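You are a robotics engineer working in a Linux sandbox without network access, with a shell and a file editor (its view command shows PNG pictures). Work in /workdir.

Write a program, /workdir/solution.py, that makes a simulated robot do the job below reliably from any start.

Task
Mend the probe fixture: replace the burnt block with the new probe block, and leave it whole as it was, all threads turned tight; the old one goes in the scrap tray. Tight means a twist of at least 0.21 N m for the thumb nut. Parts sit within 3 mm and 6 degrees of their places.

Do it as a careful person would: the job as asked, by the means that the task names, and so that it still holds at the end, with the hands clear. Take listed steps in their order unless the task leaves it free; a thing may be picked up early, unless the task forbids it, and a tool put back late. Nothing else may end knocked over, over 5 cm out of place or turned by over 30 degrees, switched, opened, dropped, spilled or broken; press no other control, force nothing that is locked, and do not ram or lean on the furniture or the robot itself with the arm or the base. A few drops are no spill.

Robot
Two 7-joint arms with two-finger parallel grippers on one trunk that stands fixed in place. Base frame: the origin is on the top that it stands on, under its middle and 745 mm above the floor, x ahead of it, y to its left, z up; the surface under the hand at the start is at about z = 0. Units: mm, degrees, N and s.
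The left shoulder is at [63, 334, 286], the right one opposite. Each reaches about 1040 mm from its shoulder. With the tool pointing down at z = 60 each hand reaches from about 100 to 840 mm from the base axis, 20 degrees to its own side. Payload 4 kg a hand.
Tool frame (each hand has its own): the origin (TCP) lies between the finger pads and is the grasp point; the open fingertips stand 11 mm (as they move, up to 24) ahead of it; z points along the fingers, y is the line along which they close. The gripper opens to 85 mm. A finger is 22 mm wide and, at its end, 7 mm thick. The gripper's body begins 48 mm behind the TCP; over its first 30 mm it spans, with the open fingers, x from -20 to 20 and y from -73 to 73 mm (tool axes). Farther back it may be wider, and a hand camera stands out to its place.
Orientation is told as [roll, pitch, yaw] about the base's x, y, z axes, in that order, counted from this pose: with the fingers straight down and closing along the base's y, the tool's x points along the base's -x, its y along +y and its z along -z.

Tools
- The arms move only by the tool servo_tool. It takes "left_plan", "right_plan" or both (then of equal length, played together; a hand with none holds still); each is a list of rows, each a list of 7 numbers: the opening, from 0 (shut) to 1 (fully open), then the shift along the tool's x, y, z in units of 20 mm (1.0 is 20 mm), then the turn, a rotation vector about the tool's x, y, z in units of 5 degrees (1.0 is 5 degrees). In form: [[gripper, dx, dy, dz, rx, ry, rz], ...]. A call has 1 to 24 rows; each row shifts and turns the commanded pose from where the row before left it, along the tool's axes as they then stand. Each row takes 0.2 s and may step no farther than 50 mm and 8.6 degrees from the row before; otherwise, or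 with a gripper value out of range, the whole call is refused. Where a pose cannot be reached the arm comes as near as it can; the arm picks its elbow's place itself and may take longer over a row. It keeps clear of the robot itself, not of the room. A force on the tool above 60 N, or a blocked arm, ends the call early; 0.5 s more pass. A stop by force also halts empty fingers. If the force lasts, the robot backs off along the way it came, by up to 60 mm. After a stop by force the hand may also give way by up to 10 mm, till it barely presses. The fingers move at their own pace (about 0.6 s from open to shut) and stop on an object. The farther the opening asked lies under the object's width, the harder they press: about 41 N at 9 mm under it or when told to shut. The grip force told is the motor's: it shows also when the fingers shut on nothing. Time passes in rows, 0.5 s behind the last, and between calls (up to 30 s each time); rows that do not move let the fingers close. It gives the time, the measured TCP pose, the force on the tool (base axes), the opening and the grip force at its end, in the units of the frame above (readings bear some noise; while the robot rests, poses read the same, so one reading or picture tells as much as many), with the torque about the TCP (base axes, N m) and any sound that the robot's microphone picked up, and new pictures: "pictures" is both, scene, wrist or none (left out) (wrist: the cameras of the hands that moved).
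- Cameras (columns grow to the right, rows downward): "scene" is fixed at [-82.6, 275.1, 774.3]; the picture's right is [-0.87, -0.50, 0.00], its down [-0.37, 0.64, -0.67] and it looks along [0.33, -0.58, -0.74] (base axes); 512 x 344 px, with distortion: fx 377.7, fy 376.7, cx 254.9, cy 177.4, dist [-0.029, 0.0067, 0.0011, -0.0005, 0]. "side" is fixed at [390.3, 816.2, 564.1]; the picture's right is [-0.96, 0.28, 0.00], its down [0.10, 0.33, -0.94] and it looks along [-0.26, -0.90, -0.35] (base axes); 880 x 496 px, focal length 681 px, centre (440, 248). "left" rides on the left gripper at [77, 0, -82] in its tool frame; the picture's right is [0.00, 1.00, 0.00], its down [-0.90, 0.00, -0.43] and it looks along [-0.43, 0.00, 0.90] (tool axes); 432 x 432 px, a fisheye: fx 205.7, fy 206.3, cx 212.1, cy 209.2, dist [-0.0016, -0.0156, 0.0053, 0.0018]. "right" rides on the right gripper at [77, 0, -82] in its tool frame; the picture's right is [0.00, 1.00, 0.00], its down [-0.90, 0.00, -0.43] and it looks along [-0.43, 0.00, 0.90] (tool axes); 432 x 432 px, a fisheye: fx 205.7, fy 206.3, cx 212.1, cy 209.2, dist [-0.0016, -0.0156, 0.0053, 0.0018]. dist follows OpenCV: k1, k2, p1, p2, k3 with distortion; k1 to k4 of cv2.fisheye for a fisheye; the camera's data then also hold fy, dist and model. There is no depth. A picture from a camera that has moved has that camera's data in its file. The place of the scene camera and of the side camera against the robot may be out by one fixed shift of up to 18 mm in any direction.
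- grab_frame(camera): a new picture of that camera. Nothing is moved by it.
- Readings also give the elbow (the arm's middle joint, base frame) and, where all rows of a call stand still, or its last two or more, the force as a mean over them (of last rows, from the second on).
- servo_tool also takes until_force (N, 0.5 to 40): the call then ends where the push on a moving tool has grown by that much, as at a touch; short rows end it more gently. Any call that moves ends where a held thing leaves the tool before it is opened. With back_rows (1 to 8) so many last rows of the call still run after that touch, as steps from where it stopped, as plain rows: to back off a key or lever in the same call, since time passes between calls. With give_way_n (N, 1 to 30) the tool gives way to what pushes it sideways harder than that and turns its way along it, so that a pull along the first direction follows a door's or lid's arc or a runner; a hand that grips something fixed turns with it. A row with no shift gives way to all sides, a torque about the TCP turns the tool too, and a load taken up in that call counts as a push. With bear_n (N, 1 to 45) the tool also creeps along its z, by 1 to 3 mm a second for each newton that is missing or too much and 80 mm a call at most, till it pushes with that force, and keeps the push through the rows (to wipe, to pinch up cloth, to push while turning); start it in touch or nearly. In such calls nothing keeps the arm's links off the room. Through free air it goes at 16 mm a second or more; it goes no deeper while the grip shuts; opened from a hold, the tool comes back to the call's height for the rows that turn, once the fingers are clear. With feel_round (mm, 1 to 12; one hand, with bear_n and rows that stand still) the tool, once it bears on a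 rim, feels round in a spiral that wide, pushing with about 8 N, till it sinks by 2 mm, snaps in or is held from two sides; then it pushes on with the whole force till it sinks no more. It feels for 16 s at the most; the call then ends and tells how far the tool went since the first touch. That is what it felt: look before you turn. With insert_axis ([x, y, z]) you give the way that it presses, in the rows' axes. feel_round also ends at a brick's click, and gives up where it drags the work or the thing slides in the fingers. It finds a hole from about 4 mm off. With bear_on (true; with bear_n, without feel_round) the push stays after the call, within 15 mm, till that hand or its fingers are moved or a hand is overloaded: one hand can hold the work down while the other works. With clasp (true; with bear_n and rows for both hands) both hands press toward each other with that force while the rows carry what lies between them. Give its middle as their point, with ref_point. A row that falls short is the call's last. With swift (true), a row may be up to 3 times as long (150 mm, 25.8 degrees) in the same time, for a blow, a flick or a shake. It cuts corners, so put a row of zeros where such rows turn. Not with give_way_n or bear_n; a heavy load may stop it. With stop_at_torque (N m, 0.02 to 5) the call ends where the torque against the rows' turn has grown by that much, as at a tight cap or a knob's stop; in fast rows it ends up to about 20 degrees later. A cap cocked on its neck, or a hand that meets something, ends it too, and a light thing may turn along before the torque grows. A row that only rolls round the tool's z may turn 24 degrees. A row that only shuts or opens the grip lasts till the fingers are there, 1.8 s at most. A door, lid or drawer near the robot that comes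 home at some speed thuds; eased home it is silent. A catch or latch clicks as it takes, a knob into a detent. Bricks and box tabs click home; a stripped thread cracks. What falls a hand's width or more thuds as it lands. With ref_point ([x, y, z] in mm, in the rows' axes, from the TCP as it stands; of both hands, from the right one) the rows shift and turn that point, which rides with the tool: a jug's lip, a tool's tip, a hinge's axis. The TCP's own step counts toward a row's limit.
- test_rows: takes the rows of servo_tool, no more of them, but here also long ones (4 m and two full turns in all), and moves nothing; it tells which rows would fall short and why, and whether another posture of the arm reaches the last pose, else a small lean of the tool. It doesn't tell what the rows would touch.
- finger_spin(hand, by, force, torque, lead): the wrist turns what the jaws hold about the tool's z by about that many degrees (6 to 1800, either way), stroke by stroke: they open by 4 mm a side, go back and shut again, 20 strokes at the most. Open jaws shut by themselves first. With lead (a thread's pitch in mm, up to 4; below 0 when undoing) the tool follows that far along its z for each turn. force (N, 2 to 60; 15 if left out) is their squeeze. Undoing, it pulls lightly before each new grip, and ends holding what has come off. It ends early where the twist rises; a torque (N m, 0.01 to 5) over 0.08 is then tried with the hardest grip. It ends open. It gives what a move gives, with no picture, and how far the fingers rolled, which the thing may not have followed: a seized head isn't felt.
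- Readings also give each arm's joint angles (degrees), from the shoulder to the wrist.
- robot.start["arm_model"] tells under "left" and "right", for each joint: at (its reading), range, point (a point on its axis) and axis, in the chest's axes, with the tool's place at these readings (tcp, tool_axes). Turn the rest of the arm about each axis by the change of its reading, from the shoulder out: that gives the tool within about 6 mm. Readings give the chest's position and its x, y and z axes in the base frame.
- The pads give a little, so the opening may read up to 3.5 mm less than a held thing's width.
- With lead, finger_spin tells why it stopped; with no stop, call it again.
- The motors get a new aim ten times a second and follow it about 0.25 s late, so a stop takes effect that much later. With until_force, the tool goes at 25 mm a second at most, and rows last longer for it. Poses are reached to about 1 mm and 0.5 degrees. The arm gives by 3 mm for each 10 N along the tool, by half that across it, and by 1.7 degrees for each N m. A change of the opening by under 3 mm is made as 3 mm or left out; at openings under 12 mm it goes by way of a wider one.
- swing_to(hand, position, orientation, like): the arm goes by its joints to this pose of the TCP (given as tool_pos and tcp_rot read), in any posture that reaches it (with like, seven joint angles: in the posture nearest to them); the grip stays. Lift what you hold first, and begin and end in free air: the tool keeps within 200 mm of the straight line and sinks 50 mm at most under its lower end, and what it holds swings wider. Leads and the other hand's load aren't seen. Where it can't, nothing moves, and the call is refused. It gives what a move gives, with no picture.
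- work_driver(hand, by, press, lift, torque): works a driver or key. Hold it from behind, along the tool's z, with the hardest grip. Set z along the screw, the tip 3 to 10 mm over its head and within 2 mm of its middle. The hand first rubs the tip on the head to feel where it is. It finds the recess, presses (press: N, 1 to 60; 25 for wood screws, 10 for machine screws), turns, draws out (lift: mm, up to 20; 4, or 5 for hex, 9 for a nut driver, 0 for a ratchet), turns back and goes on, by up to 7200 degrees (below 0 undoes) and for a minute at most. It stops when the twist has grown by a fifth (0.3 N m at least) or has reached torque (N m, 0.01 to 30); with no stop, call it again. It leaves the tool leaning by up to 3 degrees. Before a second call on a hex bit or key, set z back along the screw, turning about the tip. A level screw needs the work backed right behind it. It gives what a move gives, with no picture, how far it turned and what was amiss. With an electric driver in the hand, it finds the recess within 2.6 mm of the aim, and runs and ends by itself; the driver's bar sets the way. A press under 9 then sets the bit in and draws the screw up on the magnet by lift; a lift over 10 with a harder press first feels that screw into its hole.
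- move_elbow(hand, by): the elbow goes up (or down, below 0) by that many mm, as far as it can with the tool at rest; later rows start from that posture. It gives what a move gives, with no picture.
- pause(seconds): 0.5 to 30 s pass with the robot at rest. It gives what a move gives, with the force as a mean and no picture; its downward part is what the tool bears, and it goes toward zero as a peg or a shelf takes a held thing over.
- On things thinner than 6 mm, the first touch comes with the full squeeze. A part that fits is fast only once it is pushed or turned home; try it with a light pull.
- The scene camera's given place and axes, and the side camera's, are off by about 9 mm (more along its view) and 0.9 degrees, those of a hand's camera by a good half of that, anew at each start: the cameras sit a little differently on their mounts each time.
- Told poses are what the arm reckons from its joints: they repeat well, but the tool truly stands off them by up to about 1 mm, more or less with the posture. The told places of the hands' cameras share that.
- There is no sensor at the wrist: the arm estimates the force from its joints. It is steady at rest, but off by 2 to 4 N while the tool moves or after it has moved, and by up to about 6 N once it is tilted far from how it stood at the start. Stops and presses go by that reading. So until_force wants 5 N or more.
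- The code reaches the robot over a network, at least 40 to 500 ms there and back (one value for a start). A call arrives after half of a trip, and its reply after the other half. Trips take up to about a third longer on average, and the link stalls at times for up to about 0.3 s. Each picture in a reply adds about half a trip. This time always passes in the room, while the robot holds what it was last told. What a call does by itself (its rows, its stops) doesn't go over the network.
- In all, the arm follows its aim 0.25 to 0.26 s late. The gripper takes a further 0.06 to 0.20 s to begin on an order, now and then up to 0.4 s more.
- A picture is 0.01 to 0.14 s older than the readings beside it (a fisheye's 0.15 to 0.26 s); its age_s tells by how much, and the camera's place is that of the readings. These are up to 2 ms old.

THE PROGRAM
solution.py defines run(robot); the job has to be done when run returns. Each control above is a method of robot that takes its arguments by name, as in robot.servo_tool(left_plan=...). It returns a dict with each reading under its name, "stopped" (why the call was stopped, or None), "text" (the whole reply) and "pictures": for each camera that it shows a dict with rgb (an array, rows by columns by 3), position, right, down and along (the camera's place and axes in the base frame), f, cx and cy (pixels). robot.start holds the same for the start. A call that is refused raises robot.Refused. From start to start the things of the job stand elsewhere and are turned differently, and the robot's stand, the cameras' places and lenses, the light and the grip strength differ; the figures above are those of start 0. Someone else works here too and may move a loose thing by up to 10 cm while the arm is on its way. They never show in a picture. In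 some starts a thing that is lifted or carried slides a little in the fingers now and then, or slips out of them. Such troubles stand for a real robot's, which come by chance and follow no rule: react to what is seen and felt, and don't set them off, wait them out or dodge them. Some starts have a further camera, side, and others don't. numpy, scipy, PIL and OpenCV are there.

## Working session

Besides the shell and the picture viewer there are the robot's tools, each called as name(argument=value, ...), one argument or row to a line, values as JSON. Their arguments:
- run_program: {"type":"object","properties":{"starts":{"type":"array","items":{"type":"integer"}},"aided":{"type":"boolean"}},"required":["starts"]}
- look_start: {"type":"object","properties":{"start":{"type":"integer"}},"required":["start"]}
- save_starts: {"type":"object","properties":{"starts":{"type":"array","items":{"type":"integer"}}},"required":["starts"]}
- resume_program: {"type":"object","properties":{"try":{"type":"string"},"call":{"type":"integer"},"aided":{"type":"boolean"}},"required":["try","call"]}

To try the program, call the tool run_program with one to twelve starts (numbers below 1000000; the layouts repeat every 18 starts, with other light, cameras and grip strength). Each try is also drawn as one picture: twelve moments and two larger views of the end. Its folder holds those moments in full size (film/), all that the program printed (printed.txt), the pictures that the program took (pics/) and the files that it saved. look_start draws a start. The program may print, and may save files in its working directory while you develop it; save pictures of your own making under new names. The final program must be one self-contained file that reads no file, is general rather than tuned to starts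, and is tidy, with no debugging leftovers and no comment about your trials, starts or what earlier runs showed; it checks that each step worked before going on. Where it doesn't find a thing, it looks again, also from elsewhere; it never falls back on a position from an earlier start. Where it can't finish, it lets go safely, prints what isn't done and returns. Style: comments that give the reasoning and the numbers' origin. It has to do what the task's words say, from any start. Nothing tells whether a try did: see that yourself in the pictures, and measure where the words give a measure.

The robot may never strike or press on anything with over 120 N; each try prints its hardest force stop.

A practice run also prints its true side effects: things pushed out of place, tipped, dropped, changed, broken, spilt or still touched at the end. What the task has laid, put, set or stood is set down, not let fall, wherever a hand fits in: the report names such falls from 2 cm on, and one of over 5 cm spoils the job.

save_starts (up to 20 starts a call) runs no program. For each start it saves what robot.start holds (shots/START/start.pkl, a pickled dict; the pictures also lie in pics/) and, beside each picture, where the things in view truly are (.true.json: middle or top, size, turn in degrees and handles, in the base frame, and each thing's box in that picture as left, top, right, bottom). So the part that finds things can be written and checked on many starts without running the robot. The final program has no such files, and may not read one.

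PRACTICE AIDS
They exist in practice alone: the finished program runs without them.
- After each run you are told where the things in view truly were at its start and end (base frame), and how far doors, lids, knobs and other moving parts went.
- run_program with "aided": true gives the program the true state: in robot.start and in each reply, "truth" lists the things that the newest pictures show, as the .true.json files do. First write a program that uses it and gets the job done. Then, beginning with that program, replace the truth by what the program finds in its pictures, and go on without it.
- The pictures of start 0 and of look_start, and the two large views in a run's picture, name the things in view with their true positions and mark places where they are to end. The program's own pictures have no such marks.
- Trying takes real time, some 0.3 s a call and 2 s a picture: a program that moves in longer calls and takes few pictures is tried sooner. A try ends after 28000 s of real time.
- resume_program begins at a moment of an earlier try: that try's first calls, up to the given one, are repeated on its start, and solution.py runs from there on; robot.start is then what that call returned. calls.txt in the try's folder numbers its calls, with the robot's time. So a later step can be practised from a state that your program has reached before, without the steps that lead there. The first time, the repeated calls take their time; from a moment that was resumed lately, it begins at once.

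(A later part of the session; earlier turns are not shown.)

```bash
cd /workdir; cat src/p3_vision.py src/p4_room.py
```

```text
# ---------------------------------------------------------------------------------------------
# Seeing. Only the hand cameras are used: they come close, and their errors can be measured.

MAT = np.array([0.58, 1.0, 0.67])  # the mat's red, green and blue; pictures are balanced to it
MOUNT_SPREAD = [4, 4, 4, 0.5, 0.5, 0.5]  # the task gives 5 mm and half a degree for a hand camera
Edges = collections.namedtuple("Edges", "shape pixels normals found visible")


class View:
    """A fisheye picture from an arm's camera, balanced and sorted into colour classes."""

    def __init__(self, picture, arm):
        self.arm, self.lens, self.tool, self.width = arm, picture, arm.pose, arm.width
        axes = np.column_stack([picture[key] for key in ("right", "down", "along")])
        self.told = Pose(picture["position"], Rotation.from_matrix(axes).as_matrix())
        rgb = picture["rgb"].astype(np.float32) + 2
        smooth = cv2.GaussianBlur(rgb, (0, 0), 0.8)
        greenish = (smooth[..., 1] > 1.2 * smooth[..., ::2].max(-1)) & (smooth[..., 1] > 30)
        mat = np.median(smooth[greenish], 0) if greenish.sum() > 500 else 100 * MAT
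        arm.casts.append(mat / mat[1])  # glare pales the mat in one picture, but the camera's cast stays
        gain = MAT / (mat[1] * np.median(arm.casts, 0))
        self.rgb = (rgb * gain).astype(np.float32)
        r, g, b = np.moveaxis(np.log(smooth * gain), -1, 0)
        red, blue = r - g, b - g
        # Log ratios to green: mat -0.54 and -0.40, base -0.18 and 0.11, block 0.07 and -0.30,
        # plate 0.01 and -0.07, tray and nuts 0.21 and -1.2. The limits lie between them. Brass
        # that mirrors the mat is no longer red, but still lacks blue.
        self.classes = {"green": (red < -0.2) & (blue < -0.13) & (g > -1.3),
                        "blue": (red < -0.03) & (blue > -0.03) & (g > -0.7),
                        "cream": (red > -0.15) & (red - blue > 0.22) & (blue > -0.65) & (g > -1),
                        "white": (np.abs(red) < 0.12) & (blue > -0.2) & (g > 0.25),
                        "yellow": (red > -0.03) & (blue < -0.5) & (g > -0.8) | (blue < -0.7),
                        "pale": (np.abs(red) < 0.18) & (np.abs(blue + 0.1) < 0.18) & (g > -0.2)}
        self.bleached = (np.abs(red) < 0.15) & (blue > -0.65) & (g > 0.1)  # as glare leaves any part's top
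        rows, columns = np.indices(g.shape)
        self.clear = np.hypot(rows - g.shape[0] / 2, columns - g.shape[1] / 2) < 0.485 * g.shape[0]
        boxes = hand_boxes(self.width)
        for low, high in boxes[:2] + boxes[-8:]:
            self.clear &= ~self.cover(self.tool(box_points(low, high, 20)), 2)

    @property
    def camera(self):
        return self.told.nudged(self.arm.mount)

    def project(self, points, camera=None):
        x, y, z = np.moveaxis((camera or self.camera).inverse()(points), -1, 0)
        radius = np.hypot(x, y) + 1e-9
        angle = np.arctan2(radius, z)
        bent = angle * np.polyval([*self.lens["dist"][::-1], 1], np.minimum(angle, 1.3) ** 2) / radius
        return np.stack([self.lens["cx"] + self.lens["f"] * x * bent, self.lens["cy"] + self.lens["fy"] * y * bent], -1)

    def ground(self):
        """For each pixel, where its ray meets the bench."""
        rows, columns = np.indices(self.clear.shape)
        x, y = (columns - self.lens["cx"]) / self.lens["f"], (rows - self.lens["cy"]) / self.lens["fy"]
        angle = np.hypot(x, y) + 1e-9  # the lens bends that by under 1 %
        rays = np.dstack([x, y, angle / np.tan(angle)]) @ self.camera.R.T
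        return self.camera.p + rays * (self.camera.p[2] / np.maximum(-rays[..., 2:], 0.01))

    def cover(self, points, grow):
        """The pixels that a convex body hides, and so many more around them."""
        mask = np.zeros(self.rgb.shape[:2], np.uint8)
        cv2.fillConvexPoly(mask, cv2.convexHull(np.round(self.project(points)).astype(np.int32)), 1)
        return cv2.dilate(mask, cv2.getStructuringElement(cv2.MORPH_ELLIPSE, (2 * grow + 1,) * 2)) > 0

    @staticmethod
    def sample(image, pixels):
        columns, rows = np.moveaxis(pixels, -1, 0)
        return ndimage.map_coordinates(image.astype(np.float32), [rows, columns], order=1)

    def covers(self, bodies, grow=2):
        """The pixels that these (shape, pose) bodies take up."""
        return functools.reduce(np.logical_or, [self.cover(pose(shape.hull), grow) for shape, pose in bodies], ~self.clear)


def find_edges(view, shape, pose, search, contrast):
    """The shape's edges in a picture, within so many pixels of where the pose puts them.

    Gives for each of the shape's edge points the pixel found, the edge's normal there, whether it
    was found and whether it is in view.
    """
    points = shape.points
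    pixels = view.project(pose(points))
    tangent = view.project(pose(points + 0.5 * np.cross(UP, shape.normals))) - pixels
    normal = tangent[:, ::-1] * [1, -1] / norm(tangent)[:, None]
    normal *= np.sign((normal * (view.project(pose(points + 0.5 * shape.normals)) - pixels)).sum(1))[:, None]
    steps = np.arange(-search - 1.5, search + 1.6, 0.5)
    line = pixels[:, None] + steps[:, None] * normal[:, None]
    profile = view.sample(view.rgb @ np.float32(contrast), line)
    drop = profile[:, :-4] - profile[:, 4:]  # over 2 pixels, about the blur of an edge
    steps = steps[2:-2]
    best = np.argmax((drop * np.exp(-(steps / search) ** 2))[:, 1:-1], 1) + 1
    before, peak, after = (drop[np.arange(len(best)), best + i] for i in (-1, 0, 1))
    offset = steps[best] + 0.25 * np.clip((after - before) / np.maximum(2 * peak - before - after, 1e-6), -2, 2)
    visible = view.sample(view.clear, pixels) > 0.9
    found = visible & (peak > 0.1) & (np.abs(offset) < search)  # the mat's grain makes drops under 0.05
    return Edges(shape, pixels + offset[:, None] * normal, normal, found, visible)


def edge_errors(view, edges, pose, camera):
    """How many pixels the pose puts each edge that was found outside of where it was found."""
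    return ((view.project(pose(edges.shape.points), camera) - edges.pixels) * edges.normals).sum(1)[edges.found]


def agreement(edges, errors):
    """The share of the edges in view that a fit explains: of the telling ones or the others, whichever is less."""
    telling = edges[0].shape.telling
    visible, good = np.array([e.visible for e in edges]), np.array([e.found for e in edges])
    good[good] = np.abs(errors) < 1.2
    return float(min(good[:, group].sum() / max(visible[:, group].sum(), 12) for group in (telling, ~telling)))


def fit_pose(views, shape, pose, spread, searches=(6, 3, 2)):
    """Lays the shape's edges on those in the pictures.

    spread says how free each of the pose's six ways is. Gives the pose, and the share of the
    edges in view that it explains.
    """
    fits = [fit_edges(views, shape, pose, spread, searches, contrast) for contrast in shape.contrasts]
    return max(fits, key=lambda fit: fit[1], default=(pose, 0.0))


def fit_edges(views, shape, pose, spread, searches, contrast):
    cameras = [view.camera for view in views]
    # From close by a millimetre is more than a pixel, and the first search reaches as many of those.
    zoom = max(1, *(view.lens["f"] / norm(camera.p - pose.p) for view, camera in zip(views, cameras)))
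    for search in (zoom * searches[0], *searches) if zoom > 1.2 else searches:
        edges = [find_edges(view, shape, pose, search, contrast) for view in views]

        def errors(x):  # the last parameter is the halo, which widens or narrows the whole outline
            placed = pose.nudged(x[:6])
            return np.concatenate([edge_errors(v, e, placed, c) + x[6] for v, e, c in zip(views, edges, cameras)])

        if sum(e.found.sum() for e in edges) < 12:
            return pose, 0.0
        x = robust_fit(errors, [*spread, shape.halo], max(0.5, search / 5))
        agree = agreement(edges, errors(x))
        pose = pose.nudged(x[:6])
    return pose, agree


def match(view, shape, z, centre, radius, ignore=None, count=1):
    """Likely level poses, best first, of a shape whose underside is at z and that lies on the mat.

    The picture is projected onto the plane of the shape's top. A place scores for the shape's
    colour inside its outline and for bare mat around it, which sets the real parts apart from
    their pictures on the white leaflet. The score is 1 at best.
    """
    cell = 1.5 if shape.disc else 3.0
    gap = 10 if shape is TRAY else 2  # the tray's tall side may show beyond its rim
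    extent = int((radius + norm(shape.half) + gap + 10) / cell)
    span = np.arange(-extent, extent + 1) * cell
    plane = np.stack([*np.meshgrid(span + centre[0], span + centre[1], indexing="ij"),
                      np.full((len(span),) * 2, z + shape.height)], -1)
    pixels = view.project(plane)
    seen = view.sample(view.clear if ignore is None else view.clear & ~ignore, pixels)
    own, green = view.classes[shape.colour], view.classes["green"]
    if shape is not BASE and shape is not TRAY:
        own = np.maximum(own, 0.6 * view.bleached)
    own, green = view.sample(own, pixels), view.sample(green, pixels)
    inside, around = np.float32(seen * (own - green - 0.5 * np.clip(1 - own - green, 0, 1))), np.float32(seen * (2 * green - 1 - own))
    size = int((norm(shape.half) + gap + 10) / cell)
    local = np.stack([*np.meshgrid(*[np.arange(-size, size + 1) * cell] * 2, indexing="ij"), np.zeros((2 * size + 1,) * 2)], -1)
    yaws = [0] if shape.disc else np.arange(0, 180, 5)
    scores = []
    for yaw in yaws:
        d = shape.outside(local @ turn([0, 0, yaw]))
        # Only a band along the rim counts: the middle holds pins, a window or another part.
        body, ring = np.float32((d < -1) & (d > (-16 if shape is BASE else -10))), np.float32((d > gap) & (d < gap + 10))
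        scores.append(cv2.matchTemplate(inside, body / body.sum(), cv2.TM_CCORR) * 0.6
                      + cv2.matchTemplate(around, ring / ring.sum(), cv2.TM_CCORR) * 0.4)
    scores, middles = np.array(scores), plane[size:-size, size:-size]
    best, found = scores.max(0), []
    for _ in range(count):
        at = np.unravel_index(np.argmax(best), best.shape)
        found.append((float(best[at]), flat(*middles[at][:2], z, yaws[np.argmax(scores[:, at[0], at[1]])])))
        best[norm(middles - middles[at]) < shape.size[1]] = -9
    return found


def filling(view, image, shape, poses):
    """The sum of an image over a shape's outline in each of these poses; 1 for its top seen square on."""
    sight = np.einsum("nij,ni->nj", poses.R, view.camera.p - poses.p)
    shown = np.maximum(sight / norm(sight)[:, None] @ shape.facing.T, 0)
    return (shown * view.sample(image, view.project(poses(shape.skin)))).sum(1)


def locate(views, evidence, shape, centre):
    """The pose, at any height and lean, in which a shape best fills its colour in pictures from several sides.

    evidence holds an image for each: 1 for the colour, -1 for any other and 0 where that tells
    nothing. Random poses near the centre are scored, and the best are varied less and less. Also
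    gives the share of that outline which has the colour, and the same for a ring around it.
    """
    random, angles = np.random.default_rng(0), [180, 180, 90] if shape.disc else [90, 30, 90]
    tries = [*centre[:2], 38, 0, 0, 0] + random.uniform(-1, 1, (6000, 6)) * [45, 45, 34, *angles]
    for jitter in (8, 8, 6, 5, 4, 3, 2, 1.5, 1, 0.7, 0.5):
        R = Rotation.from_euler("xyz", tries[:, 3:], degrees=True).as_matrix()
        poses = Pose(tries[:, :3] - R[..., 2] * shape.height / 2, R)
        score = np.mean([filling(view, cv2.GaussianBlur(image, (0, 0), 1 + jitter / 2), shape, poses)
                         for view, image in zip(views, evidence)], 0)
        sunk = np.maximum(-poses(shape.skin)[..., 2].min(1), 0)
        order = np.argsort(sunk / 30 - score)[:40]
        steps = jitter * np.array([0.5, 0.5, 0.5, 6, 6, 6] if shape.disc else [0.7, 0.7, 0.7, 4, 0.8, 0.8])
        tries = np.vstack([tries[order], np.repeat(tries[order], 25, 0) + steps * random.normal(size=(1000, 6))])
    pose = Pose(poses.p[order[0]], R[order[0]])
    covers = [[view.cover(pose(shape.skin), grow) for grow in (0, 4, 8)] for view in views]
    shares = [[(image[part] > 0.8).sum() / max((image[part] != 0).sum(), 50) for part in (body, far & ~near)]
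              for image, (body, near, far) in zip(evidence, covers)]
    return pose, float(score[order[0]]), *np.mean(shares, 0)


def roughness(views, pose):
    """How much blue changes from place to place over the middle of a block's top.

    That is under 0.02 on its plain underside and over 0.05 among its pins. A face that is hardly
    seen counts as between the two.
    """
    grid = np.array([[[x, y, BLOCK.height + 3] for x in range(-39, 40, 3)] for y in range(-9, 10, 3)])
    weights, values = [0.3], [0.035]
    for view in views:
        sight, pixels = pose.inverse()(view.camera.p) - BLOCK.height * UP, view.project(pose(grid))
        blue = np.log(view.sample(cv2.GaussianBlur(view.rgb[..., 2], (0, 0), 0.7), pixels) + 0.05)
        weights.append(max(sight[2] / norm(sight), 0) ** 2 * view.sample(view.clear, pixels).min())
        values.append(np.mean([np.abs(np.diff(blue, axis=axis)).mean() for axis in (0, 1)]))
    return np.average(values, weights=weights)


def measure(view, shape, pose, searches=(6, 3, 2)):
    """The pose of a level shape whose height is known, and the share of its edges that agree.

    Its size in the picture is left free, so that an error in the camera's place doesn't pull at its
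    ends. From close by that size tells the error along the view, and the arm's camera is corrected.
    """
    fitted, agree = fit_pose([view], shape, pose, [8, 8, 3, 0, 0, 8], searches)
    ray = fitted(shape.height * UP) - view.camera.p
    slide = ray * (pose.p[2] - fitted.p[2]) / ray[2]
    if agree > 0.7 and shape in (BASE, BLOCK, PLATE) and norm(ray) < 190 and norm(slide) < 8:
        view.arm.mount[:3] += 0.6 * slide @ view.camera.R
        debug("depth", np.round(slide[2], 1))
    return fitted.moved(slide), agree


def calibrate(views, fixture, doubt):
    """The fixture's pose, from the outline of its base in one camera's pictures from several sides.

    The camera's mounting error turns with the hand while the base stays, so the same fit finds that
    error too; it is kept in the arm. doubt is how far the pose given may be out. Also gives the share
    of the edges that agree.
    """
    poses = [fit_pose([view], BASE, match(view, BASE, 0, fixture.p, 25)[0][1], [8, 8, 8, 1, 1, 3])[0] for view in views]
    poses = [pose.spun(180) if abs(wrap(pose.yaw - fixture.yaw)) > 90 else pose for pose in poses]
    x = 0.0
    for scale in (3.0, 1.0, 0.5, 0.4):
        edges = [find_edges(view, BASE, pose, 2.5, BASE.contrasts[0]) for view, pose in zip(views, poses)]

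        def errors(x):
            return np.concatenate([edge_errors(view, e, fixture.nudged(x[:6]), view.told.nudged(x[7:])) + x[6]
                                   for view, e in zip(views, edges)])

        x = robust_fit(errors, [doubt, doubt, 0, 0, 0, doubt / 4, 0.3, *MOUNT_SPREAD], scale, x)
        poses = [fixture.nudged(x[:6])] * len(views)
        views[0].arm.mount = x[7:]
    return poses[0], agreement(edges, errors(x))


# ---------------------------------------------------------------------------------------------
# The room: where the mat is bare, and how high things stand.

class Room:
    """A height map of the bench, made from where pictures show the mat and where they never do."""

    CELL = 4.0
    TALLEST = 280.0  # the leaflet is 265 high
    SLOPE = 2.9      # it is a tent that leans away from the robot, up 265 in 96

    def __init__(self, shoulders):
        self.cells = np.stack(np.meshgrid(np.arange(-160, 760, self.CELL), np.arange(-1000, 1000, self.CELL), 0,
                                          indexing="ij"), -1)[:, :, 0]
        x, y = self.cells[..., 0], self.cells[..., 1]
        self.seen, self.pale = np.zeros(x.shape, bool), np.zeros(x.shape, bool)
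        # The robot's mast with foot and bracket, and its arms' bases, each with 5 mm to spare.
        self.robot = np.where((x < 72) & (np.abs(y) < 40), 126.0, np.where(np.hypot(x, y) < 57, 95.0, 0.0))
        self.robot[(x < 15) & (np.abs(y) < 28)] = 700
        for shoulder in shoulders:
            self.robot[norm(self.cells[..., :2] - shoulder[:2]) < 55] = 220
        self.snug = self.fixed = self.bench = self.bare = self.openness = self.walls = None

    def distance(self, shape, pose):
        """How far each cell is from the footprint of a thing, which may lean."""
        levels = np.linspace(0, shape.height, 1 + int(pose.tilt / 15))
        return np.min([shape.outside(flat(*pose(z * UP), pose.yaw).inverse()(self.cells)) for z in levels], 0)

    def take_in(self, view, bodies):
        """Adds a picture. bodies are the (shape, pose) of known things, which hide only mat."""
        labels, _ = ndimage.label(view.classes["green"])
        mat = (labels > 0) & (np.bincount(labels.ravel())[labels] > 300)  # green specks may be print
        for shape, pose in bodies:
            mat |= view.cover(pose(shape.hull), 4) & ~view.classes["pale"]
            self.seen |= self.distance(shape, pose) < 6
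        pixels = view.project(self.cells)
        self.seen |= view.sample(mat & view.clear, pixels) > 0.9
        self.pale |= view.sample(view.classes["pale"] & view.clear, pixels) > 0.9

        x, y = self.cells[..., 0], self.cells[..., 1]
        xs, ys = x[self.seen.sum(1) > 20, 0], y[0, self.seen.sum(0) > 20]
        if len(xs) == 0 or len(ys) == 0:
            return
        self.walls = (ys.min(), ys.max())  # walls stand right behind the mat's far edge and ends
        inside = (x <= xs.max()) & (y >= ys.min()) & (y <= ys.max())
        hidden = ndimage.binary_opening(~self.seen, np.ones((3, 3))) & (x > xs.min())
        # Mat shows under the tent's ends, so all that lies behind a large hidden patch counts as
        # covered, widening by a cell in three for a leaflet that stands askew. Nearer than 160
        # the mat is hidden by the robot itself, or by something low.
        large = ndimage.binary_opening(hidden & inside & (x > 160), np.ones((8, 8)))
        large = ndimage.binary_dilation(large, iterations=4, mask=hidden)
        depth = np.zeros(x.shape)
        for row in range(1, len(depth)):
            before = ndimage.maximum_filter1d(depth[row - 1], 3 if row % 3 == 0 else 1)
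            depth[row] = np.where((before > 0) | large[row], before + self.CELL, 0)
        top = np.maximum(np.minimum(self.SLOPE * depth, self.TALLEST), 45.0 * hidden)
        carton = large & ~ndimage.binary_dilation(self.pale, iterations=4)  # 100 high, with upright sides
        self.snug = np.where(inside, np.maximum(top, 105.0 * carton), 2000.0)
        self.fixed = ndimage.maximum_filter(self.snug, 5)  # the same with a margin of 8
        self.bench = inside & (x > xs.min())
        self.bare = (self.fixed == 0) & (self.robot == 0) & (x > xs.min() + 25)  # well off the bench's edge
        self.openness = ndimage.distance_transform_edt((self.fixed < 60) & (self.robot == 0) & (x > xs.min())) * self.CELL

    def heights(self, bodies):
        """Height maps for a hand and for what it holds, with these things, each 4 mm larger than it is.

        The robot keeps its hands off its own body, but doesn't see what they hold.
        """
        heights = self.fixed.copy()
        for shape, pose in bodies:
            d = self.distance(shape, pose)
            solid = (d < 4) & (d > -TRAY_WALL - 4) if shape is TRAY else d < 4
            heights[solid] = np.maximum(heights[solid], pose(shape.hull)[:, 2].max() + 4)
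        return heights, np.maximum(heights, self.robot)

    def leeway(self, bodies):
        """For each cell, how far the bare mat reaches around it."""
        bare = self.bare.copy()
        for shape, pose in bodies:
            bare &= self.distance(shape, pose) > 0
        return ndimage.distance_transform_edt(bare) * self.CELL

    def read(self, grid, points):
        index = np.round((points[..., :2] - self.cells[0, 0, :2]) / self.CELL).astype(int)
        return grid[np.clip(index[..., 0], 0, grid.shape[0] - 1), np.clip(index[..., 1], 0, grid.shape[1] - 1)]

    def in_sight(self, camera):
        """The cells of the bench where nothing tall hides a part from this place, seen at most 60 degrees aslant."""
        tall, sight = np.maximum(self.snug, self.robot), self.bench & (norm(camera - self.cells) < 2 * camera[2])
        for z in range(50, int(min(camera[2], self.TALLEST)), 20):
            sight &= self.read(tall, self.cells + (camera - self.cells) * (z - 15) / (camera[2] - 15)) < z
        return sight

    def clearance(self, heights, load, pose):
        """How far a load is above the height maps. It is the hand's points and those of what it holds."""
        placed = [pose(points) for points in load]
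        return np.min([(points[..., 2] - self.read(grid, points)).min(-1) for grid, points in zip(heights, placed)], 0)
```

```bash
cd /workdir; cat src/p5_arm.py
```

```text
# ---------------------------------------------------------------------------------------------
# Moving an arm.

UPPER_ARM, FOREARM, WRIST = 420.8, 314.4, 309.5  # from the arm model; the last is wrist to TCP
FULL_OPENING = 85.0
CAMERA = np.array([77.0, 0.0, -82.0])  # in tool axes


class Trouble(Exception):
    """A step did not work out. It may be tried again."""


class Link:
    """Calls the robot's controls and keeps the newest readings."""

    def __init__(self, robot):
        self.robot, self.readings = robot, dict(robot.start)

    def __call__(self, control, **arguments):
        try:
            reply = getattr(self.robot, control)(**arguments)
        except self.robot.Refused as refusal:
            raise Trouble(f"{control} was refused: {refusal}") from None
        self.readings.update(reply)
        return reply


def between(start, keys, step, angle):
    """Poses along the way through the keys, at most a step and an angle apart."""
    poses = []
    for key in keys:
        distance, rotation = start.gap(key)
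        count = max(1, int(np.ceil(max(distance / step, rotation / angle))))
        poses += [start.toward(key, i / count) for i in range(1, count + 1)]
        start = key
    return poses


class Arm:
    def __init__(self, link, name):
        self.link, self.name, self.side = link, name, 1 if name == "left" else -1
        self.shoulder = np.add(link.readings["chest position"], link.readings["arm_model"][name]["point"][1])
        self.mount = np.zeros(6)  # the camera's true place against its told one
        self.calibrated = False
        self.casts = []           # the mat's colour in each of its pictures
        self.aim = self.pose      # the commanded pose, from which rows count
        self.opening = FULL_OPENING
        self.parked = False
        self.wall = np.inf        # how far the wall on its side is from the shoulder

    def reading(self, key):
        return self.link.readings[f"{self.name}_{key}"]

    @property
    def pose(self):
        return Pose(self.reading("tool_pos"), Rotation.from_euler("xyz", self.reading("tcp_rot"), degrees=True).as_matrix() @ DOWN)

    @property
    def width(self):
        return self.reading("grip_width")

    def wrist(self, pose):
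        return pose.p - WRIST * pose.R[..., 2] - self.shoulder

    def stretch(self, places):
        """0 for a place on the bench in the middle of an upright hand's reach, 1 at its inner or outer limit."""
        return np.abs(norm(places[..., :2] - self.shoulder[:2]) - 480) / 210

    def twist(self, pose):
        """About the last joint's angle: zero with the camera pointing away from the shoulder."""
        return wrap(pose.yaw - bearing(self.wrist(pose)))

    def heading(self, pose):
        """The tool's yaw, counted so that a turn between two never takes the last joint through its stop."""
        return bearing(self.wrist(pose)) + self.twist(pose)

    def bend(self, pose):
        """The angle from the forearm down to the tool, with the elbow at its highest. At zero the wrist flips over."""
        wrist = self.wrist(pose)
        length, out = np.clip(norm(wrist), 200, 730), norm(wrist[..., :2])
        forearm = np.arctan2(wrist[..., 2], out) + np.arcsin((length ** 2 + FOREARM ** 2 - UPPER_ARM ** 2) / (2 * length * FOREARM))
        return np.degrees(forearm - np.arctan2((pose.R[..., :2, 2] * wrist[..., :2]).sum(-1) / out, -pose.R[..., 2, 2]))

    def elbow_room(self, pose):
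        """How far the elbow, 60 in radius, stays from the wall. As the tool rolls it swings up to 60 degrees aside."""
        length = np.clip(norm(self.wrist(pose)), 200, 730)
        x, y, z = np.moveaxis(self.wrist(pose), -1, 0) / length
        along = (UPPER_ARM ** 2 - FOREARM ** 2 + length ** 2) / (2 * length)
        aside = np.sqrt(UPPER_ARM ** 2 - along ** 2) * (0.87 * np.abs(x) - 0.5 * self.side * y * z) / np.hypot(x, y)
        return self.wall - 60 - self.side * y * along - aside

    def berth(self, pose):
        """How far the hand is from where the robot stops it for its own body, or the elbow from the wall.

        With its camera the hand is about a circle 22 off its axis, whose middle test_rows keeps 130
        from an arm's base, 95 from an upper arm and 78 from the mast's foot.
        """
        middle, z = (pose.p + 22 * pose.R[..., 0] - 100 * pose.R[..., 2])[..., :2], pose.p[..., 2]
        to_arm = norm(np.abs(middle) - np.abs(self.shoulder[:2])) - np.where(z < 250, 130, 95)
        return np.min([to_arm, norm(middle) - np.where(z < 100, 78, 0), self.elbow_room(pose)], 0)

    def in_range(self, pose):
        """The elbow's range lets the wrist be 254 to 722 from the shoulder; it is kept from behind the mast.

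        The last joint ends at 175 degrees, of which 25 are left for the elbow's swing.
        """
        wrist = self.wrist(pose)
        reached = (np.abs(norm(wrist) - 488) <= 234) & (wrist[..., 0] > -100)
        return reached & (np.abs(self.twist(pose)) <= 150) & (self.bend(pose) > 2)

    def strain(self, pose):
        """Small where the arm is at ease, infinite where it can't be. The berth is an estimate, so 8 less may be tried."""
        stretch, twist, berth = (norm(self.wrist(pose)) - 488) / 234, self.twist(pose) / 150, self.berth(pose)
        strain = 3 * stretch ** 8 + 2 * twist ** 4 + np.maximum(3 - berth, 0) / 6 + np.maximum(12 - self.bend(pose), 0) / 10
        return np.where((berth > -8) & self.in_range(pose), strain, np.inf)[()]

    def arc(self, start, goal):
        """Keys of the straight way from pose to pose, a quarter turn apart at most."""
        heading = self.heading(start)
        if abs(self.twist(start)) > 155:  # near the stop, the forearm tells on which side of it the joint is
            forearm = bearing(self.shoulder + self.wrist(start) - self.reading("elbow"))
            heading = forearm + wrap(start.yaw - forearm)
        yaw = self.heading(goal) - heading
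        count = int(abs(yaw) / 90) + 1
        return [start.toward(goal.spun(-yaw), i / count).spun(yaw * i / count) for i in range(1, count + 1)]

    def rows(self, poses):
        steps = [a.inverse() @ b for a, b in zip([self.aim, *poses], poses)]
        return [[self.opening / FULL_OPENING, *(step.p / 20).tolist(), *(turn_of(step.R) / 5).tolist()] for step in steps]

    def still(self, count=1):
        return [[self.opening / FULL_OPENING, 0, 0, 0, 0, 0, 0]] * count

    def obstacle(self, keys):
        """Asks the robot: the index of the first of these poses that it can't get to, or None."""
        moves = [i for i, before in enumerate([self.aim, *keys[:-1]]) if max(before.gap(keys[i])) > 0.1]
        text = self.link("test_rows", **{f"{self.name}_plan": self.rows([keys[i] for i in moves])})["text"] if moves else ""
        short = re.search(r"row (\d+)", text)
        return moves[int(short[1]) - 1] if short else None

    def play(self, rows, **options):
        """Runs rows and gives the reason if they were stopped."""
        self.parked = False
        for batch in (rows[i:i + 24] for i in range(0, len(rows), 24)):
            stopped = self.link("servo_tool", **{f"{self.name}_plan": batch}, **options)["stopped"]
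            for row in batch:
                self.aim = self.aim.nudged(np.multiply(row[1:], [20, 20, 20, 5, 5, 5]))
            distance, angle = self.aim.gap(self.pose)
            if stopped or distance > 12 or angle > 4:  # the robot then commands the pose that it reached
                self.aim = self.pose
                return stopped or "the arm fell short"
        return None

    def follow(self, keys, step=45):
        """Goes through free air, in rows at least a tenth under the robot's limit of 50 mm and 8.6 degrees.

        The commanded pose isn't told, and half a degree of error in it makes 4 mm over a long way.
        So its estimate is drawn toward the pose reached, and a miss is made up for.
        """
        for way in (keys, keys[-1:], keys[-1:]):
            poses = between(self.aim, way, step, 7.8) + way[-1:]
            while poses:
                # The elbow may swing by 20 a row, so it is watched near a wall, when it is low and in a lean.
                ahead = Pose.stack(poses)
                count = 24 if self.elbow_room(ahead).min() > 30 and self.elbow_gap() > 140 and ahead.R[:, 2, 2].max() < -0.9 else 6
                if stopped := self.play(self.rows(poses[:count])):
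                    raise Trouble(stopped)
                if poses := poses[count:]:
                    self.raise_elbow()
            self.aim = self.aim.toward(self.pose, 0.25)
            if self.pose.gap(keys[-1])[0] < 2:
                return
            self.aim = Pose(self.pose.p, self.aim.R)
        raise Trouble("the arm fell short")

    def elbow_gap(self):
        """How far the elbow, 60 in radius, is from the wall or over the leaflet's ridge."""
        _, y, z = self.reading("elbow")
        return min(self.wall - self.side * (y - self.shoulder[1]), z - 265) - 60

    def raise_elbow(self):
        """The elbow swings aside and down as the tool rolls to and fro."""
        if (gap := self.elbow_gap()) < 100:
            self.link("move_elbow", hand=self.name, by=175 - gap)

    def feel_to(self, goal, force, via=()):
        """Moves slowly to a pose. True if a touch of this force ended it sooner."""
        stopped = self.play(self.rows(between(self.aim, [*via, goal], 4, 8)), until_force=force)
        if stopped and "as much as was asked" not in stopped:
            raise Trouble(stopped)
        return bool(stopped)

    def press(self, along=(), **options):
        """Bears down with 8 N, as deep as that takes the tool, on the spot or along these poses."""
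        self.play(self.rows(along) or self.still(4), bear_n=8, **options)
        self.aim = self.pose
        self.feel_to(self.aim.moved(-3 * UP), 5)  # after a stop at a touch the commanded pose is known again

    def grip(self, opening):
        self.opening = float(np.clip(opening, 0, FULL_OPENING))
        self.play(self.still(2))

    def roll(self, angle, rise=0.0, step=23.5):
        """Rows that turn a downward tool anticlockwise as seen from above, and raise it."""
        count = max(1, int(np.ceil(abs(angle) / step)))
        return [[self.opening / FULL_OPENING, 0, 0, -rise / count / 20, 0, 0, -angle / count / 5]] * count

    def look(self):
        return View(self.link("grab_frame", camera=self.name)["pictures"][self.name], self)

    def park(self):
        """Leans the upper arm back by 18 degrees and holds the hand high and to the side.

        That lets the other hand work right next to this arm's base. The forearm swings out as
        far as keeps the hand, 100 in radius, 70 from the wall.
        """
        swing = np.degrees(np.arcsin(np.clip((self.wall - 170) / FOREARM, 0, 0.65)))
        elbow = self.shoulder + turn([0, -18, 0]) @ (UPPER_ARM * UP)
        wrist = elbow + turn([0, 0, self.side * swing]) @ turn([0, -20, 0]) @ [FOREARM, 0, 0]
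        reply = self.link("swing_to", hand=self.name, position=(wrist - WRIST * UP).tolist(),
                          orientation=[0.0, 0.0, float(wrap(self.side * swing + 180))],
                          like=[0.0, -18.0, float(swing), 88.0, 0.0, 110.0, 0.0])
        self.aim, self.parked = self.pose, True
        if reply["stopped"]:
            raise Trouble(reply["stopped"])


class Roadmap:
    """Ways from one pose to another through a coarse grid of poses. Low and short ones come first."""

    def __init__(self, arm, room, heights, load, start, goal):
        self.arm, self.room, self.heights, self.load = arm, room, heights, load
        ends, low = (start, goal), min(start.p[2], goal.p[2])
        nodes = [end.moved(rise * UP) for rise in (0, 20, 45, 80, 130, 200) for end in ends]
        columns = len(nodes)
        ys, twists = [end.p[1] for end in ends], [arm.twist(end) for end in ends]
        grid = itertools.product(range(110, 351, 60), np.arange(min(ys) - 140, max(ys) + 141, 70))
        for place in [*np.linspace(start.p[:2], goal.p[:2], 5), *grid]:
            for end, twist in zip(ends * 2, [*twists, np.mean(twists) - 45, np.mean(twists) + 45]):
                pose = Pose([*place, low], end.R).spun(bearing(place - arm.shoulder[:2]) + twist - end.yaw)
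                lowest = low + max(10 - room.clearance(heights, load, pose), 0)
                # 135 clears the fixture with a part in the hand, and 345 the leaflet.
                nodes += [pose.at_height(z) for z in sorted({lowest, max(lowest, 135), max(lowest, 345)})]
        self.berth = min(4, arm.berth(start), arm.berth(goal)) - 1
        usable = self.reachable(Pose.stack(nodes))
        self.nodes = [node for i, node in enumerate(nodes) if usable[i] or i < columns]
        nodes = Pose.stack(self.nodes)
        length, headings = norm(nodes.p[:, None] - nodes.p), arm.heading(nodes)
        height = (nodes.p[:, None, 2] + nodes.p[:, 2]) / 2 - low
        self.cost = 40 + length * (1 + height / 300) + 0.7 * np.abs(headings[:, None] - headings)
        if len(load) > 1:  # a part is best carried low and over bare mat, where a fall does least harm
            space = ndimage.distance_transform_edt(heights[1] == 0) * room.CELL
            risk = np.clip(1 - space / (norm(load[1][:, :2]).max() + 20), 0, 1)
            under = [room.read(risk, share * nodes.p[:, None] + (1 - share) * nodes.p) for share in (0.1, 0.3, 0.5, 0.7, 0.9)]
            self.cost += length * (height / 40 + 3 * np.mean(under, 0))
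        length[:columns, :columns] = 0
        self.cost[length > 300] = np.inf
        self.to_goal = csgraph.dijkstra(self.cost, indices=1)
        self.clear = {(0, i) for i in range(2, columns, 2)}  # straight up is clear from wherever the hand is

    def reachable(self, poses):
        return self.arm.in_range(poses) & (self.arm.berth(poses) > self.berth)

    def passable(self, i, j):
        keys = [self.nodes[i], *self.arm.arc(self.nodes[i], self.nodes[j])]
        for a, b in zip(keys, keys[1:]):
            count = int(max(np.divide(a.gap(b), (10, 6)))) + 1
            way = a.toward(b, np.arange(1, count + 1) / count)
            if not self.reachable(way).all() or self.room.clearance(self.heights, self.load, way).min() < 5:
                return False
        return True

    def search(self):
        """The legs of a way as pairs of nodes, or None. It is A*, checking a leg only when it is needed."""
        spent, came_from = {0: 0.0}, {}
        for _ in range(1500):
            done = list(spent)
            total = np.array(list(spent.values()))[:, None] + self.cost[done] + 1.3 * self.to_goal
            total[:, done] = np.inf
            row, j = np.unravel_index(np.argmin(total), total.shape)
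            i = done[row]
            if total[row, j] == np.inf:
                break
            if (i, j) in self.clear or self.passable(i, j):
                self.clear.add((i, j))
                spent[j], came_from[j] = spent[i] + self.cost[i, j], i
            else:
                self.cost[i, j] = np.inf
            if 1 in spent:
                legs = [(came_from[1], 1)]
                while legs[0][0] != 0:
                    legs.insert(0, (came_from[legs[0][0]], legs[0][0]))
                return legs
        return None

    def way(self, before=(), then=()):
        """Keys of a way that the robot confirms, also with the keys before it and those after it; or None."""
        for _ in range(8):
            legs = self.search()
            if legs is None:
                break
            arcs = [self.arm.arc(self.nodes[i], self.nodes[j]) for i, j in legs]
            # The arm lags and would cut a corner, so it rests there for a row.
            keys, owners = zip(*[(key, leg) for leg, arc in zip(legs, arcs) for key in [*arc, arc[-1]]][:-1])
            short = self.arm.obstacle([*before, *keys, *then])
            if short is None:
                return list(keys)
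            if not 0 <= short - len(before) < len(keys):
                break
            i, j = owners[short - len(before)]
            self.cost[i if j == 1 else slice(None), j] = np.inf
        return None
```

```bash
cd /workdir; cat src/p6_bench.py
```

```text
# ---------------------------------------------------------------------------------------------
# What is on the bench, how to get a hand somewhere, and how to find things.

class Bench:
    def __init__(self, robot):
        self.link = Link(robot)
        self.arms = [Arm(self.link, "left"), Arm(self.link, "right")]
        self.room = Room([arm.shoulder for arm in self.arms])
        self.fixture = self.active = None
        self.base_views = []  # pictures of the fixture that serve to calibrate the cameras
        self.nuts = [Thing("thumb nut", NUT, "fixture") for _ in range(2)]
        self.nuts[0].stud, self.nuts[1].stud = -STUD_X, STUD_X
        self.plate = Thing("guide plate", PLATE, "fixture")
        self.burnt = Thing("burnt block", BLOCK, "tray")
        self.fresh = Thing("probe block", BLOCK, "fixture")
        self.tray = Thing("scrap tray", TRAY)
        self.things = [*self.nuts, self.plate, self.burnt, self.fresh, self.tray]

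    def seat(self, thing):
        return self.fixture @ Pose([thing.stud, 0, SEAT[thing.shape]])

    def bodies(self, but=None):
        """Shape and pose of all that is known to stand on the bench."""
        bodies = [(thing.shape, thing.pose) for thing in self.things if thing is not but and thing.place not in (None, "hand")]
        if self.fixture:
            bodies += [(BASE, self.fixture), (PEDESTAL, self.fixture)]
            bodies += [(STUD, self.fixture @ Pose([x, 0, 0])) for x in (-STUD_X, STUD_X)]
        return bodies

    @property
    def held(self):
        return next((thing for thing in self.things if thing.place == "hand"), None)

    def load(self, arm):
        if self.held and arm is self.active:
            return load_of(self.held.shape, self.held.grip)
        return [hand_points(round(arm.opening))]

    # -- Getting about

    def above(self, pose, load, heights, least=12):
        """The pose raised till the load is 10 above the height maps."""
        return pose.moved(max(least, 10 - self.room.clearance(heights, load, pose)) * UP)

    def route(self, arm, goal, then=()):
        """Keys of a way to a pose from which the arm can go on through the others, or None."""
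        arm.raise_elbow()
        return Roadmap(arm, self.room, self.room.heights(self.bodies()), self.load(arm), arm.aim, goal).way(then=then)

    def lookout(self, arm):
        """A pose higher than anything on the bench, as near before the arm's own shoulder as its elbow has room."""
        poses = [hand_down(290, arm.side * y, 370, 0) for y in range(300, -1, -50)]
        return next((pose for pose in poses if arm.elbow_room(pose) > 5), poses[-1])

    def retire(self, arm):
        keys = self.route(arm, self.lookout(arm))
        if keys is None:
            raise Trouble(f"the {arm.name} arm finds no way back")
        arm.follow(keys)

    def use(self, arm):
        """Only one arm works at a time; the other is parked."""
        for other in self.arms:
            if other is not arm and not other.parked:
                self.retire(other)
                other.park()
        self.active = arm

    def move_fixture(self, pose):
        """Corrects the fixture's pose, and with it that of the parts on it."""
        for thing in self.things:
            if thing.place in ("fixture", "stud"):
                thing.pose = pose @ self.fixture.inverse() @ thing.pose
        self.fixture = pose

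    # -- Looking

    def take_in(self, views):
        for view in views:
            self.room.take_in(view, self.bodies())
        for arm in self.arms:
            arm.wall = arm.side * (self.room.walls[arm.side > 0] - arm.shoulder[1])

    def look(self, arm):
        view = arm.look()
        if self.held:
            view.clear &= ~view.cover((view.tool @ self.held.grip.inverse())(self.held.shape.hull), 4)
        return view

    def watch(self, arm, point, distance, count=1, slant=0):
        """Pictures of a point from about this distance and slant, each from another side, as far as the hand gets there."""
        offsets = range(-210, 211, 70)
        poses = [hand_down(point[0] + x, point[1] + y, z, yaw) for x in offsets for y in offsets
                 for z in distance - np.array([130, 85, 40]) for yaw in range(0, 360, 30)]
        stack = Pose.stack(poses)
        x, y, z = (np.einsum("nij,ni->nj", stack.R, point - stack.p) - CAMERA).T
        # The camera sees well from 35 degrees toward the fingers to 20 away from them.
        cost = (((np.degrees(np.arctan2(x, z)) + 10) / 25) ** 2 + (np.degrees(np.arctan2(y, z)) / 35) ** 2
                + (np.maximum(slant - np.degrees(np.arctan2(np.hypot(x, y), z)), 0) / 8) ** 2
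                + ((norm(np.c_[x, y, z]) - distance) / 70) ** 2 + arm.strain(stack))
        heights, views = self.room.heights(self.bodies()), []
        for _ in range(count + 4):
            order = np.argsort(cost + np.abs(arm.twist(stack) - arm.twist(arm.aim)) / 400)
            best = next((i for i in order[cost[order] < 7] if self.room.clearance(heights, self.load(arm), poses[i]) > 12), None)
            if best is None or len(views) == count:
                break
            keys = self.route(arm, poses[best])
            alike = np.exp(-(wrap(stack.yaw - poses[best].yaw) / 50) ** 2)
            cost += 5 * alike * (1 if keys else norm(stack.p - poses[best].p) < 100)
            if keys:
                with contextlib.suppress(Trouble):  # a picture from short of the place serves as well
                    arm.follow(keys)
                views.append(self.look(arm))
        return views

    def calibrate(self, arm):
        """Measures the arm's camera against the fixture, once."""
        if not arm.calibrated:
            known = any(other.calibrated for other in self.arms)
            self.base_views += self.watch(arm, self.fixture.p, 230, 3 if known else 4)
            views = [view for view in self.base_views if view.arm is arm]
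            fixture, agree = calibrate(views, self.fixture, 0.1 if known else 30) if views else (None, 0)
            debug("calibrated", arm.name, len(views), round(agree, 2), np.round(arm.mount, 1), fixture and np.round(fixture.p, 1))
            if len(views) < 3 - known or agree < 0.55:
                raise Trouble("the fixture can't be measured well enough")
            self.move_fixture(fixture)
            arm.calibrated = True

    def spot(self, thing, view, centre, radius):
        """How sure the picture shows the thing on the mat near a centre, and its pose; None if it doesn't."""
        guesses = match(view, thing.shape, 0, centre, radius, view.covers(self.bodies(but=thing)), count=3)
        fits = [(score, *measure(view, thing.shape, guess)) for score, guess in guesses if score > 0.3]
        return max([(score + agree, pose) for score, pose, agree in fits if agree > 0.45], key=first, default=None)

    def note(self, thing, pose, place):
        """Records a pose, turned as near to the one before as the thing's symmetry allows."""
        if thing.pose is not None and thing.shape not in ON_EDGE:
            turned = wrap(thing.pose.yaw - pose.yaw)
            pose = pose @ flat(0, 0, 0, turned if thing.shape.disc else turned - wrap(turned, 180))
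        thing.pose, thing.place = pose, place

    def find(self, thing, views):
        """Looks all over the mat in these pictures. True if the thing is in one of them."""
        sights = [self.spot(thing, view, view.camera.p, min(1.6 * view.camera.p[2], 600)) for view in views]
        if any(sights):
            self.note(thing, max(filter(None, sights), key=first)[1], "mat")
        return any(sights)

    def mat_at(self, thing, view):
        """For those points of the thing that the picture should show, whether it shows mat instead."""
        pixels = view.project(thing.pose(thing.shape.inner))
        seen = view.sample(~view.covers(self.bodies(but=thing)), pixels) > 0.9
        return view.sample(view.classes["green"] & ~view.classes["yellow"], pixels[seen]) > 0.5

    def review(self, view):
        """Keeps track of things that someone has moved, which is by 100 mm at most."""
        for thing in self.things:
            if thing.place == "mat" and norm(thing.pose.p - view.camera.p) < 450:
                mat = self.mat_at(thing, view)
                if len(mat) > 0.4 * len(thing.shape.inner) and mat.mean() > 0.15:
                    sight = self.spot(thing, view, thing.pose.p, 140)
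                    if sight and norm(sight[1].p - thing.pose.p) > 4:
                        debug("review", thing.name, np.round(thing.pose.p), np.round(sight[1].p))
                        self.note(thing, sight[1], "mat")
        self.take_in([view])

    def remeasure(self, thing, view):
        """Measures a loose thing from close by. False if it isn't where and as it was."""
        shape, before, astray = thing.shape, thing.pose, thing.place == "astray"
        pose, agree = fit_pose([view], shape, before, [2, 2, 1, 1, 1, 2]) if astray else measure(view, shape, before)
        debug("remeasure", thing.name, round(agree, 2), np.round(before.gap(pose), 1))
        if shape.disc and not astray:
            flipped = NUT_OVER if shape is NUT else NUT
            other = measure(view, flipped, before)
            debug("flipped", round(other[1], 2))
            if other[1] > max(agree + 0.2, 0.75):
                thing.shape, (pose, agree) = flipped, other
        if agree > 0.6:
            self.note(thing, pose, thing.place)
        elif astray and self.mat_at(thing, view).sum() < len(shape.inner) / 2:  # its edges don't show against a pale part
            return True
        elif not astray and (sight := self.spot(thing, view, before.p, 140)):
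            self.note(thing, sight[1], "mat")
        else:
            thing.place = None
            return False
        distance, angle = before.gap(thing.pose)
        return distance < 14 and angle < 8 and thing.shape is shape

    def remeasure_fixture(self, view):
        """The arm errs by up to 1 mm with its posture, so the base is measured anew from each."""
        pose, agree = measure(view, BASE, self.fixture, (3, 2))
        debug("fixture", round(agree, 2), np.round(self.fixture.gap(pose), 1))
        if agree > 0.5 and norm(pose.p - self.fixture.p) < 4:
            self.move_fixture(pose)

    # -- Finding a part that has fallen

    def evidence(self, thing, view):
        """1 where a picture has the thing's colour, less for glare and -1 for the rest; 0 where that tells nothing."""
        others, colour = self.bodies(but=thing), thing.shape.colour
        own = view.classes[colour] if thing in self.nuts else ndimage.binary_fill_holes(view.classes[colour])
        alike = view.covers([body for body in others if body[0].colour == colour], 4)
        if thing is self.plate:  # the leaflet and the arms are as white as it is
            alike |= own & ~self.room.read(self.room.in_sight(view.camera.p), view.ground())
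        evidence = np.where(own, 1, np.float32(-1))
        if thing in self.nuts:  # glare may bleach a nut's top, but leaves some yellow within 12 pixels
            glare = view.bleached & ~own & (ndimage.distance_transform_edt(~own | alike) < 12)
            evidence[glare & ~view.covers([body for body in others if body[0] in SEAT], 4)] = 0.7
        return evidence * ~alike

    def strangers(self, thing, view):
        """Middles of the patches of about the thing's colour and size that are neither print nor a known thing."""
        cells, middles = self.room.cells + 15 * UP, []
        evidence, in_sight = view.sample(self.evidence(thing, view), view.project(cells)), self.room.in_sight(view.camera.p)
        for patches in (evidence > 0.8, evidence > 0):  # without and with glare
            labels, count = ndimage.label(ndimage.binary_dilation(patches))
            whole, seen = (np.bincount(labels[part], minlength=count + 1) * self.room.CELL ** 2 / np.prod(thing.shape.size[:2])
                           for part in (patches, patches & in_sight))
            middles += [cells[patches & in_sight & (labels == i)].mean(0) for i in np.flatnonzero((seen > 0.2) & (whole < 4))]
        return middles

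    def is_burnt(self, view, pose):
        """The scorch leaves a block's middle a third as bright as its ends, and grey; a shadow leaves it cream."""
        middle, ends = (0.01 + np.median([view.sample(view.rgb[..., i], view.project(pose([[x, y, BLOCK.height] for x in xs for y in ys])))
                                   for i in (1, 2)], 1) for xs, ys in (((-20, -10, 0, 10, 20), (-11, 11)), ((-52, -45, 45, 52), (-15, 15))))
        return middle[0] / ends[0] - 1.5 * np.log(middle[1] / middle[0] / 0.78) < 0.5

    def examine_nut(self, nut, views, centre):
        """How a nut lies near a centre, or None. Its outline gives its axis; its edges tell which way up it is."""
        pose, filled, own, around = locate(views, [self.evidence(nut, view) for view in views], NUT_OVER, centre)
        debug("locate", np.round(pose.p, 1), round(pose.tilt), round(filled, 2), round(own, 2), round(around, 2))
        head = pose @ Pose(NUT_OVER.height / 2 * UP, turn([180 * (pose.tilt > 90), 0, 0]))
        fits = []
        for shape, R in itertools.product((NUT, NUT_OVER), (np.eye(3), head.R)):
            guess = Pose(head.p, R) @ Pose((NUT_OVER.height / 2 - shape.height) * UP)
            fits.append((*fit_pose(views, shape, guess, [4, 4, 4, 8, 8, 0])[::-1], shape))
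        debug("fitted", [(round(agree, 2), round(fitted.p[2]), round(fitted.tilt)) for agree, fitted, _ in fits])
        agree, fitted, shape = max(fits, key=first)
        if agree > 0.75 and fitted.tilt < 50 and filled > 0.3:
            nut.shape = shape
            return fitted
        if filled < 0.2 or own < 0.3 or filled + own < 0.75 or around > 0.2:  # something white, or a corner of something larger
            return None
        if head.tilt > 60:
            nut.shape = NUT_RIM
            return flat(*head.p[:2], max(head.p[2] - NUT_RIM.height / 2, 0), bearing(pose.R[:, 2]))
        nut.shape = NUT  # on a pale part its edges don't show; which way up it is will be seen on the mat
        return head @ Pose((NUT_OVER.height / 2 - NUT.height) * UP)

    def examine_box(self, thing, views, centre):
        """How a block or the plate lies near a centre, or None. Its outline gives its pose but for which face is up."""
        shape = thing.upright
        pose, filled, own, around = locate(views, [self.evidence(thing, view) for view in views], shape, centre)
        debug("locate", thing.name, np.round(pose.p, 1), round(pose.yaw), round(pose.tilt), round(filled, 2), round(own, 2), round(around, 2))
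        if filled < 0.2 or own < 0.6 or around > 0.3:
            return None
        faces = [pose, pose.nudged([0, 0, shape.height, 180, 0, 0])]
        pose = max(faces, key=lambda face: roughness(views, face) if shape is BLOCK else -face.tilt)
        debug("faces", [(round(face.tilt), round(roughness(views, face), 3)) for face in faces])
        if pose.tilt > 157:  # on its pins a block stands level, or tips by 45 degrees onto an edge
            thing.shape = BLOCK_OVER
            return pose.nudged([0, 0, shape.reach, 180, 0, 0])
        if abs(pose.R[2, 1]) > 0.65 or pose.tilt > 90:
            thing.shape = ON_SIDE[shape]
            return pose.nudged([0, 0, 0, 0, 0, 180 * (pose.R[2, 1] > 0)]).nudged([0, shape.half[1], shape.height / 2, 90, 0, 0])
        fitted, agree = fit_pose(views, shape, pose, [4, 4, 4, 6, 3, 3])
        debug("fitted", np.round(fitted.p, 1), round(fitted.yaw), round(fitted.tilt, 1), round(agree, 2))
        pose = fitted if agree > 0.45 else pose
        burnt = shape is BLOCK and np.mean([self.is_burnt(view, pose) for view in views]) > 0.5
        return pose if burnt == (thing is self.burnt) else None

    def examine(self, thing, views, centre):
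        """Works out from several sides how the thing lies near a centre. False if it isn't there."""
        pose = (self.examine_nut if thing in self.nuts else self.examine_box)(thing, views, centre)
        if pose is None:
            return False
        hull = pose(thing.shape.hull)
        afloat = min(hull[:, 2].min(), headroom(hull, self.bodies(but=thing), 8)) > 15
        if afloat or self.room.read(self.room.snug, hull.mean(0)) > 60:  # that is print on the leaflet or a carton
            return False
        self.note(thing, pose, "astray")
        if self.in_tray(thing.shape, pose):
            thing.place = "tray" if thing.home == "tray" else "astray"
        elif pose.tilt < (10 if thing.shape.disc else 3) and thing.shape not in ON_EDGE:
            off_seat, angle = self.seat(thing).gap(pose)
            if pose.p[2] < 4:
                self.note(thing, flat(*pose.p[:2], 0, pose.yaw), "mat")
            elif not thing.shape.disc and off_seat < 3.5 and abs(wrap(angle, 180)) < 3:
                self.note(thing, self.seat(thing), "fixture")
        return True

    def in_tray(self, shape, pose):
        return pose.p[2] < TRAY.height / 2 and TRAY.outside(self.tray.pose.inverse()(pose(shape.hull))).max() < 0

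    def search(self, thing):
        """Looks for a lost thing from above, first where it was and then all along the bench."""
        thing.place, examined = None, list(thing.decoys)
        thing.shape = thing.upright
        last = (thing.pose or self.fixture).p * [1, 1, 0]
        posts = [np.array([x, y, 0]) for x in (120, 300) for y in self.fixture.p[1] + np.arange(-450, 451, 180)]
        posts = [(last, 300)] + [(post, 380) for post in sorted([last, *posts], key=lambda post: norm(post - last))]
        for arm in [self.active] + [arm for arm in self.arms if arm is not self.active and not self.held]:
            self.use(arm)
            self.calibrate(arm)
            for view in itertools.chain.from_iterable(self.watch(arm, *post) for post in posts):
                if thing is self.tray or thing.pose is None:  # it can't have fallen
                    if self.find(thing, [view]):
                        return
                    continue
                self.review(view)
                for centre in sorted(self.strangers(thing, view), key=lambda centre: norm(centre - last)):
                    if all(norm(centre - other) > 30 for other in examined):
                        views = self.watch(arm, centre, 240, 3, slant=28)
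                        examined += [centre] * (len(views) == 3)
                        if views and self.examine(thing, views + [view] * (len(views) < 3), centre):
                            return
        raise Trouble(f"the {thing.name} is nowhere to be seen")

    def find_fixture(self, views):
        sights = []
        for view in views:
            score, guess = match(view, BASE, 0, view.camera.p, 600)[0]
            pose, agree = measure(view, BASE, guess)
            if score > 0.4 and agree > 0.5:
                sights.append((score + agree, pose, view))
        if sights:
            self.fixture = max(sights, key=first)[1]
        return [view for _, _, view in sights]

    def survey(self):
        """Finds the fixture, the new block and the tray, maps the bench and calibrates the cameras."""
        views = [View(self.link.readings["pictures"][arm.name], arm) for arm in self.arms
                 if arm.name in self.link.readings["pictures"]]
        for arm in self.arms:
            # A hand may start lower than the leaflet's ridge, so it first rises as far as it can.
            out = norm(arm.wrist(arm.aim)[:2])
            top = np.sqrt(max(720 ** 2 - out ** 2, 0)) + arm.shoulder[2] - WRIST
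            raised = arm.aim.at_height(max(arm.aim.p[2], min(top, 350)))
            arm.follow([raised, raised] + arm.arc(raised, self.lookout(arm)))
            views.append(arm.look())
        self.find_fixture(views[-2:])
        for arm, y in itertools.product(self.arms, (100, 450)):
            if self.fixture is None:
                arm.follow(arm.arc(arm.aim, hand_down(290, arm.side * y, 370, 0)))
                views.append(arm.look())
                self.find_fixture(views[-1:])
                arm.follow(arm.arc(arm.aim, self.lookout(arm)))
        if self.fixture is None:
            raise Trouble("the fixture is nowhere to be seen")
        self.take_in(views)

        # An arm next to the fixture can't fold far enough to stand on it; the other one begins.
        arm = min(self.arms, key=lambda arm: max(arm.stretch(self.seat(nut).p) for nut in self.nuts))
        self.use(arm)
        views = views[-2:] + self.watch(arm, self.fixture.p, 400)
        self.base_views = self.find_fixture(views)
        for thing in (*self.nuts, self.plate, self.burnt):
            thing.pose, thing.place = self.seat(thing), "fixture"
        for thing in (self.fresh, self.tray):
            self.find(thing, views)
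        self.take_in(views)
        self.calibrate(arm)
        for thing in (self.fresh, self.tray):
            if not self.find(thing, views + self.base_views[-4:]):
                self.search(thing)
        self.take_in(self.base_views)
```

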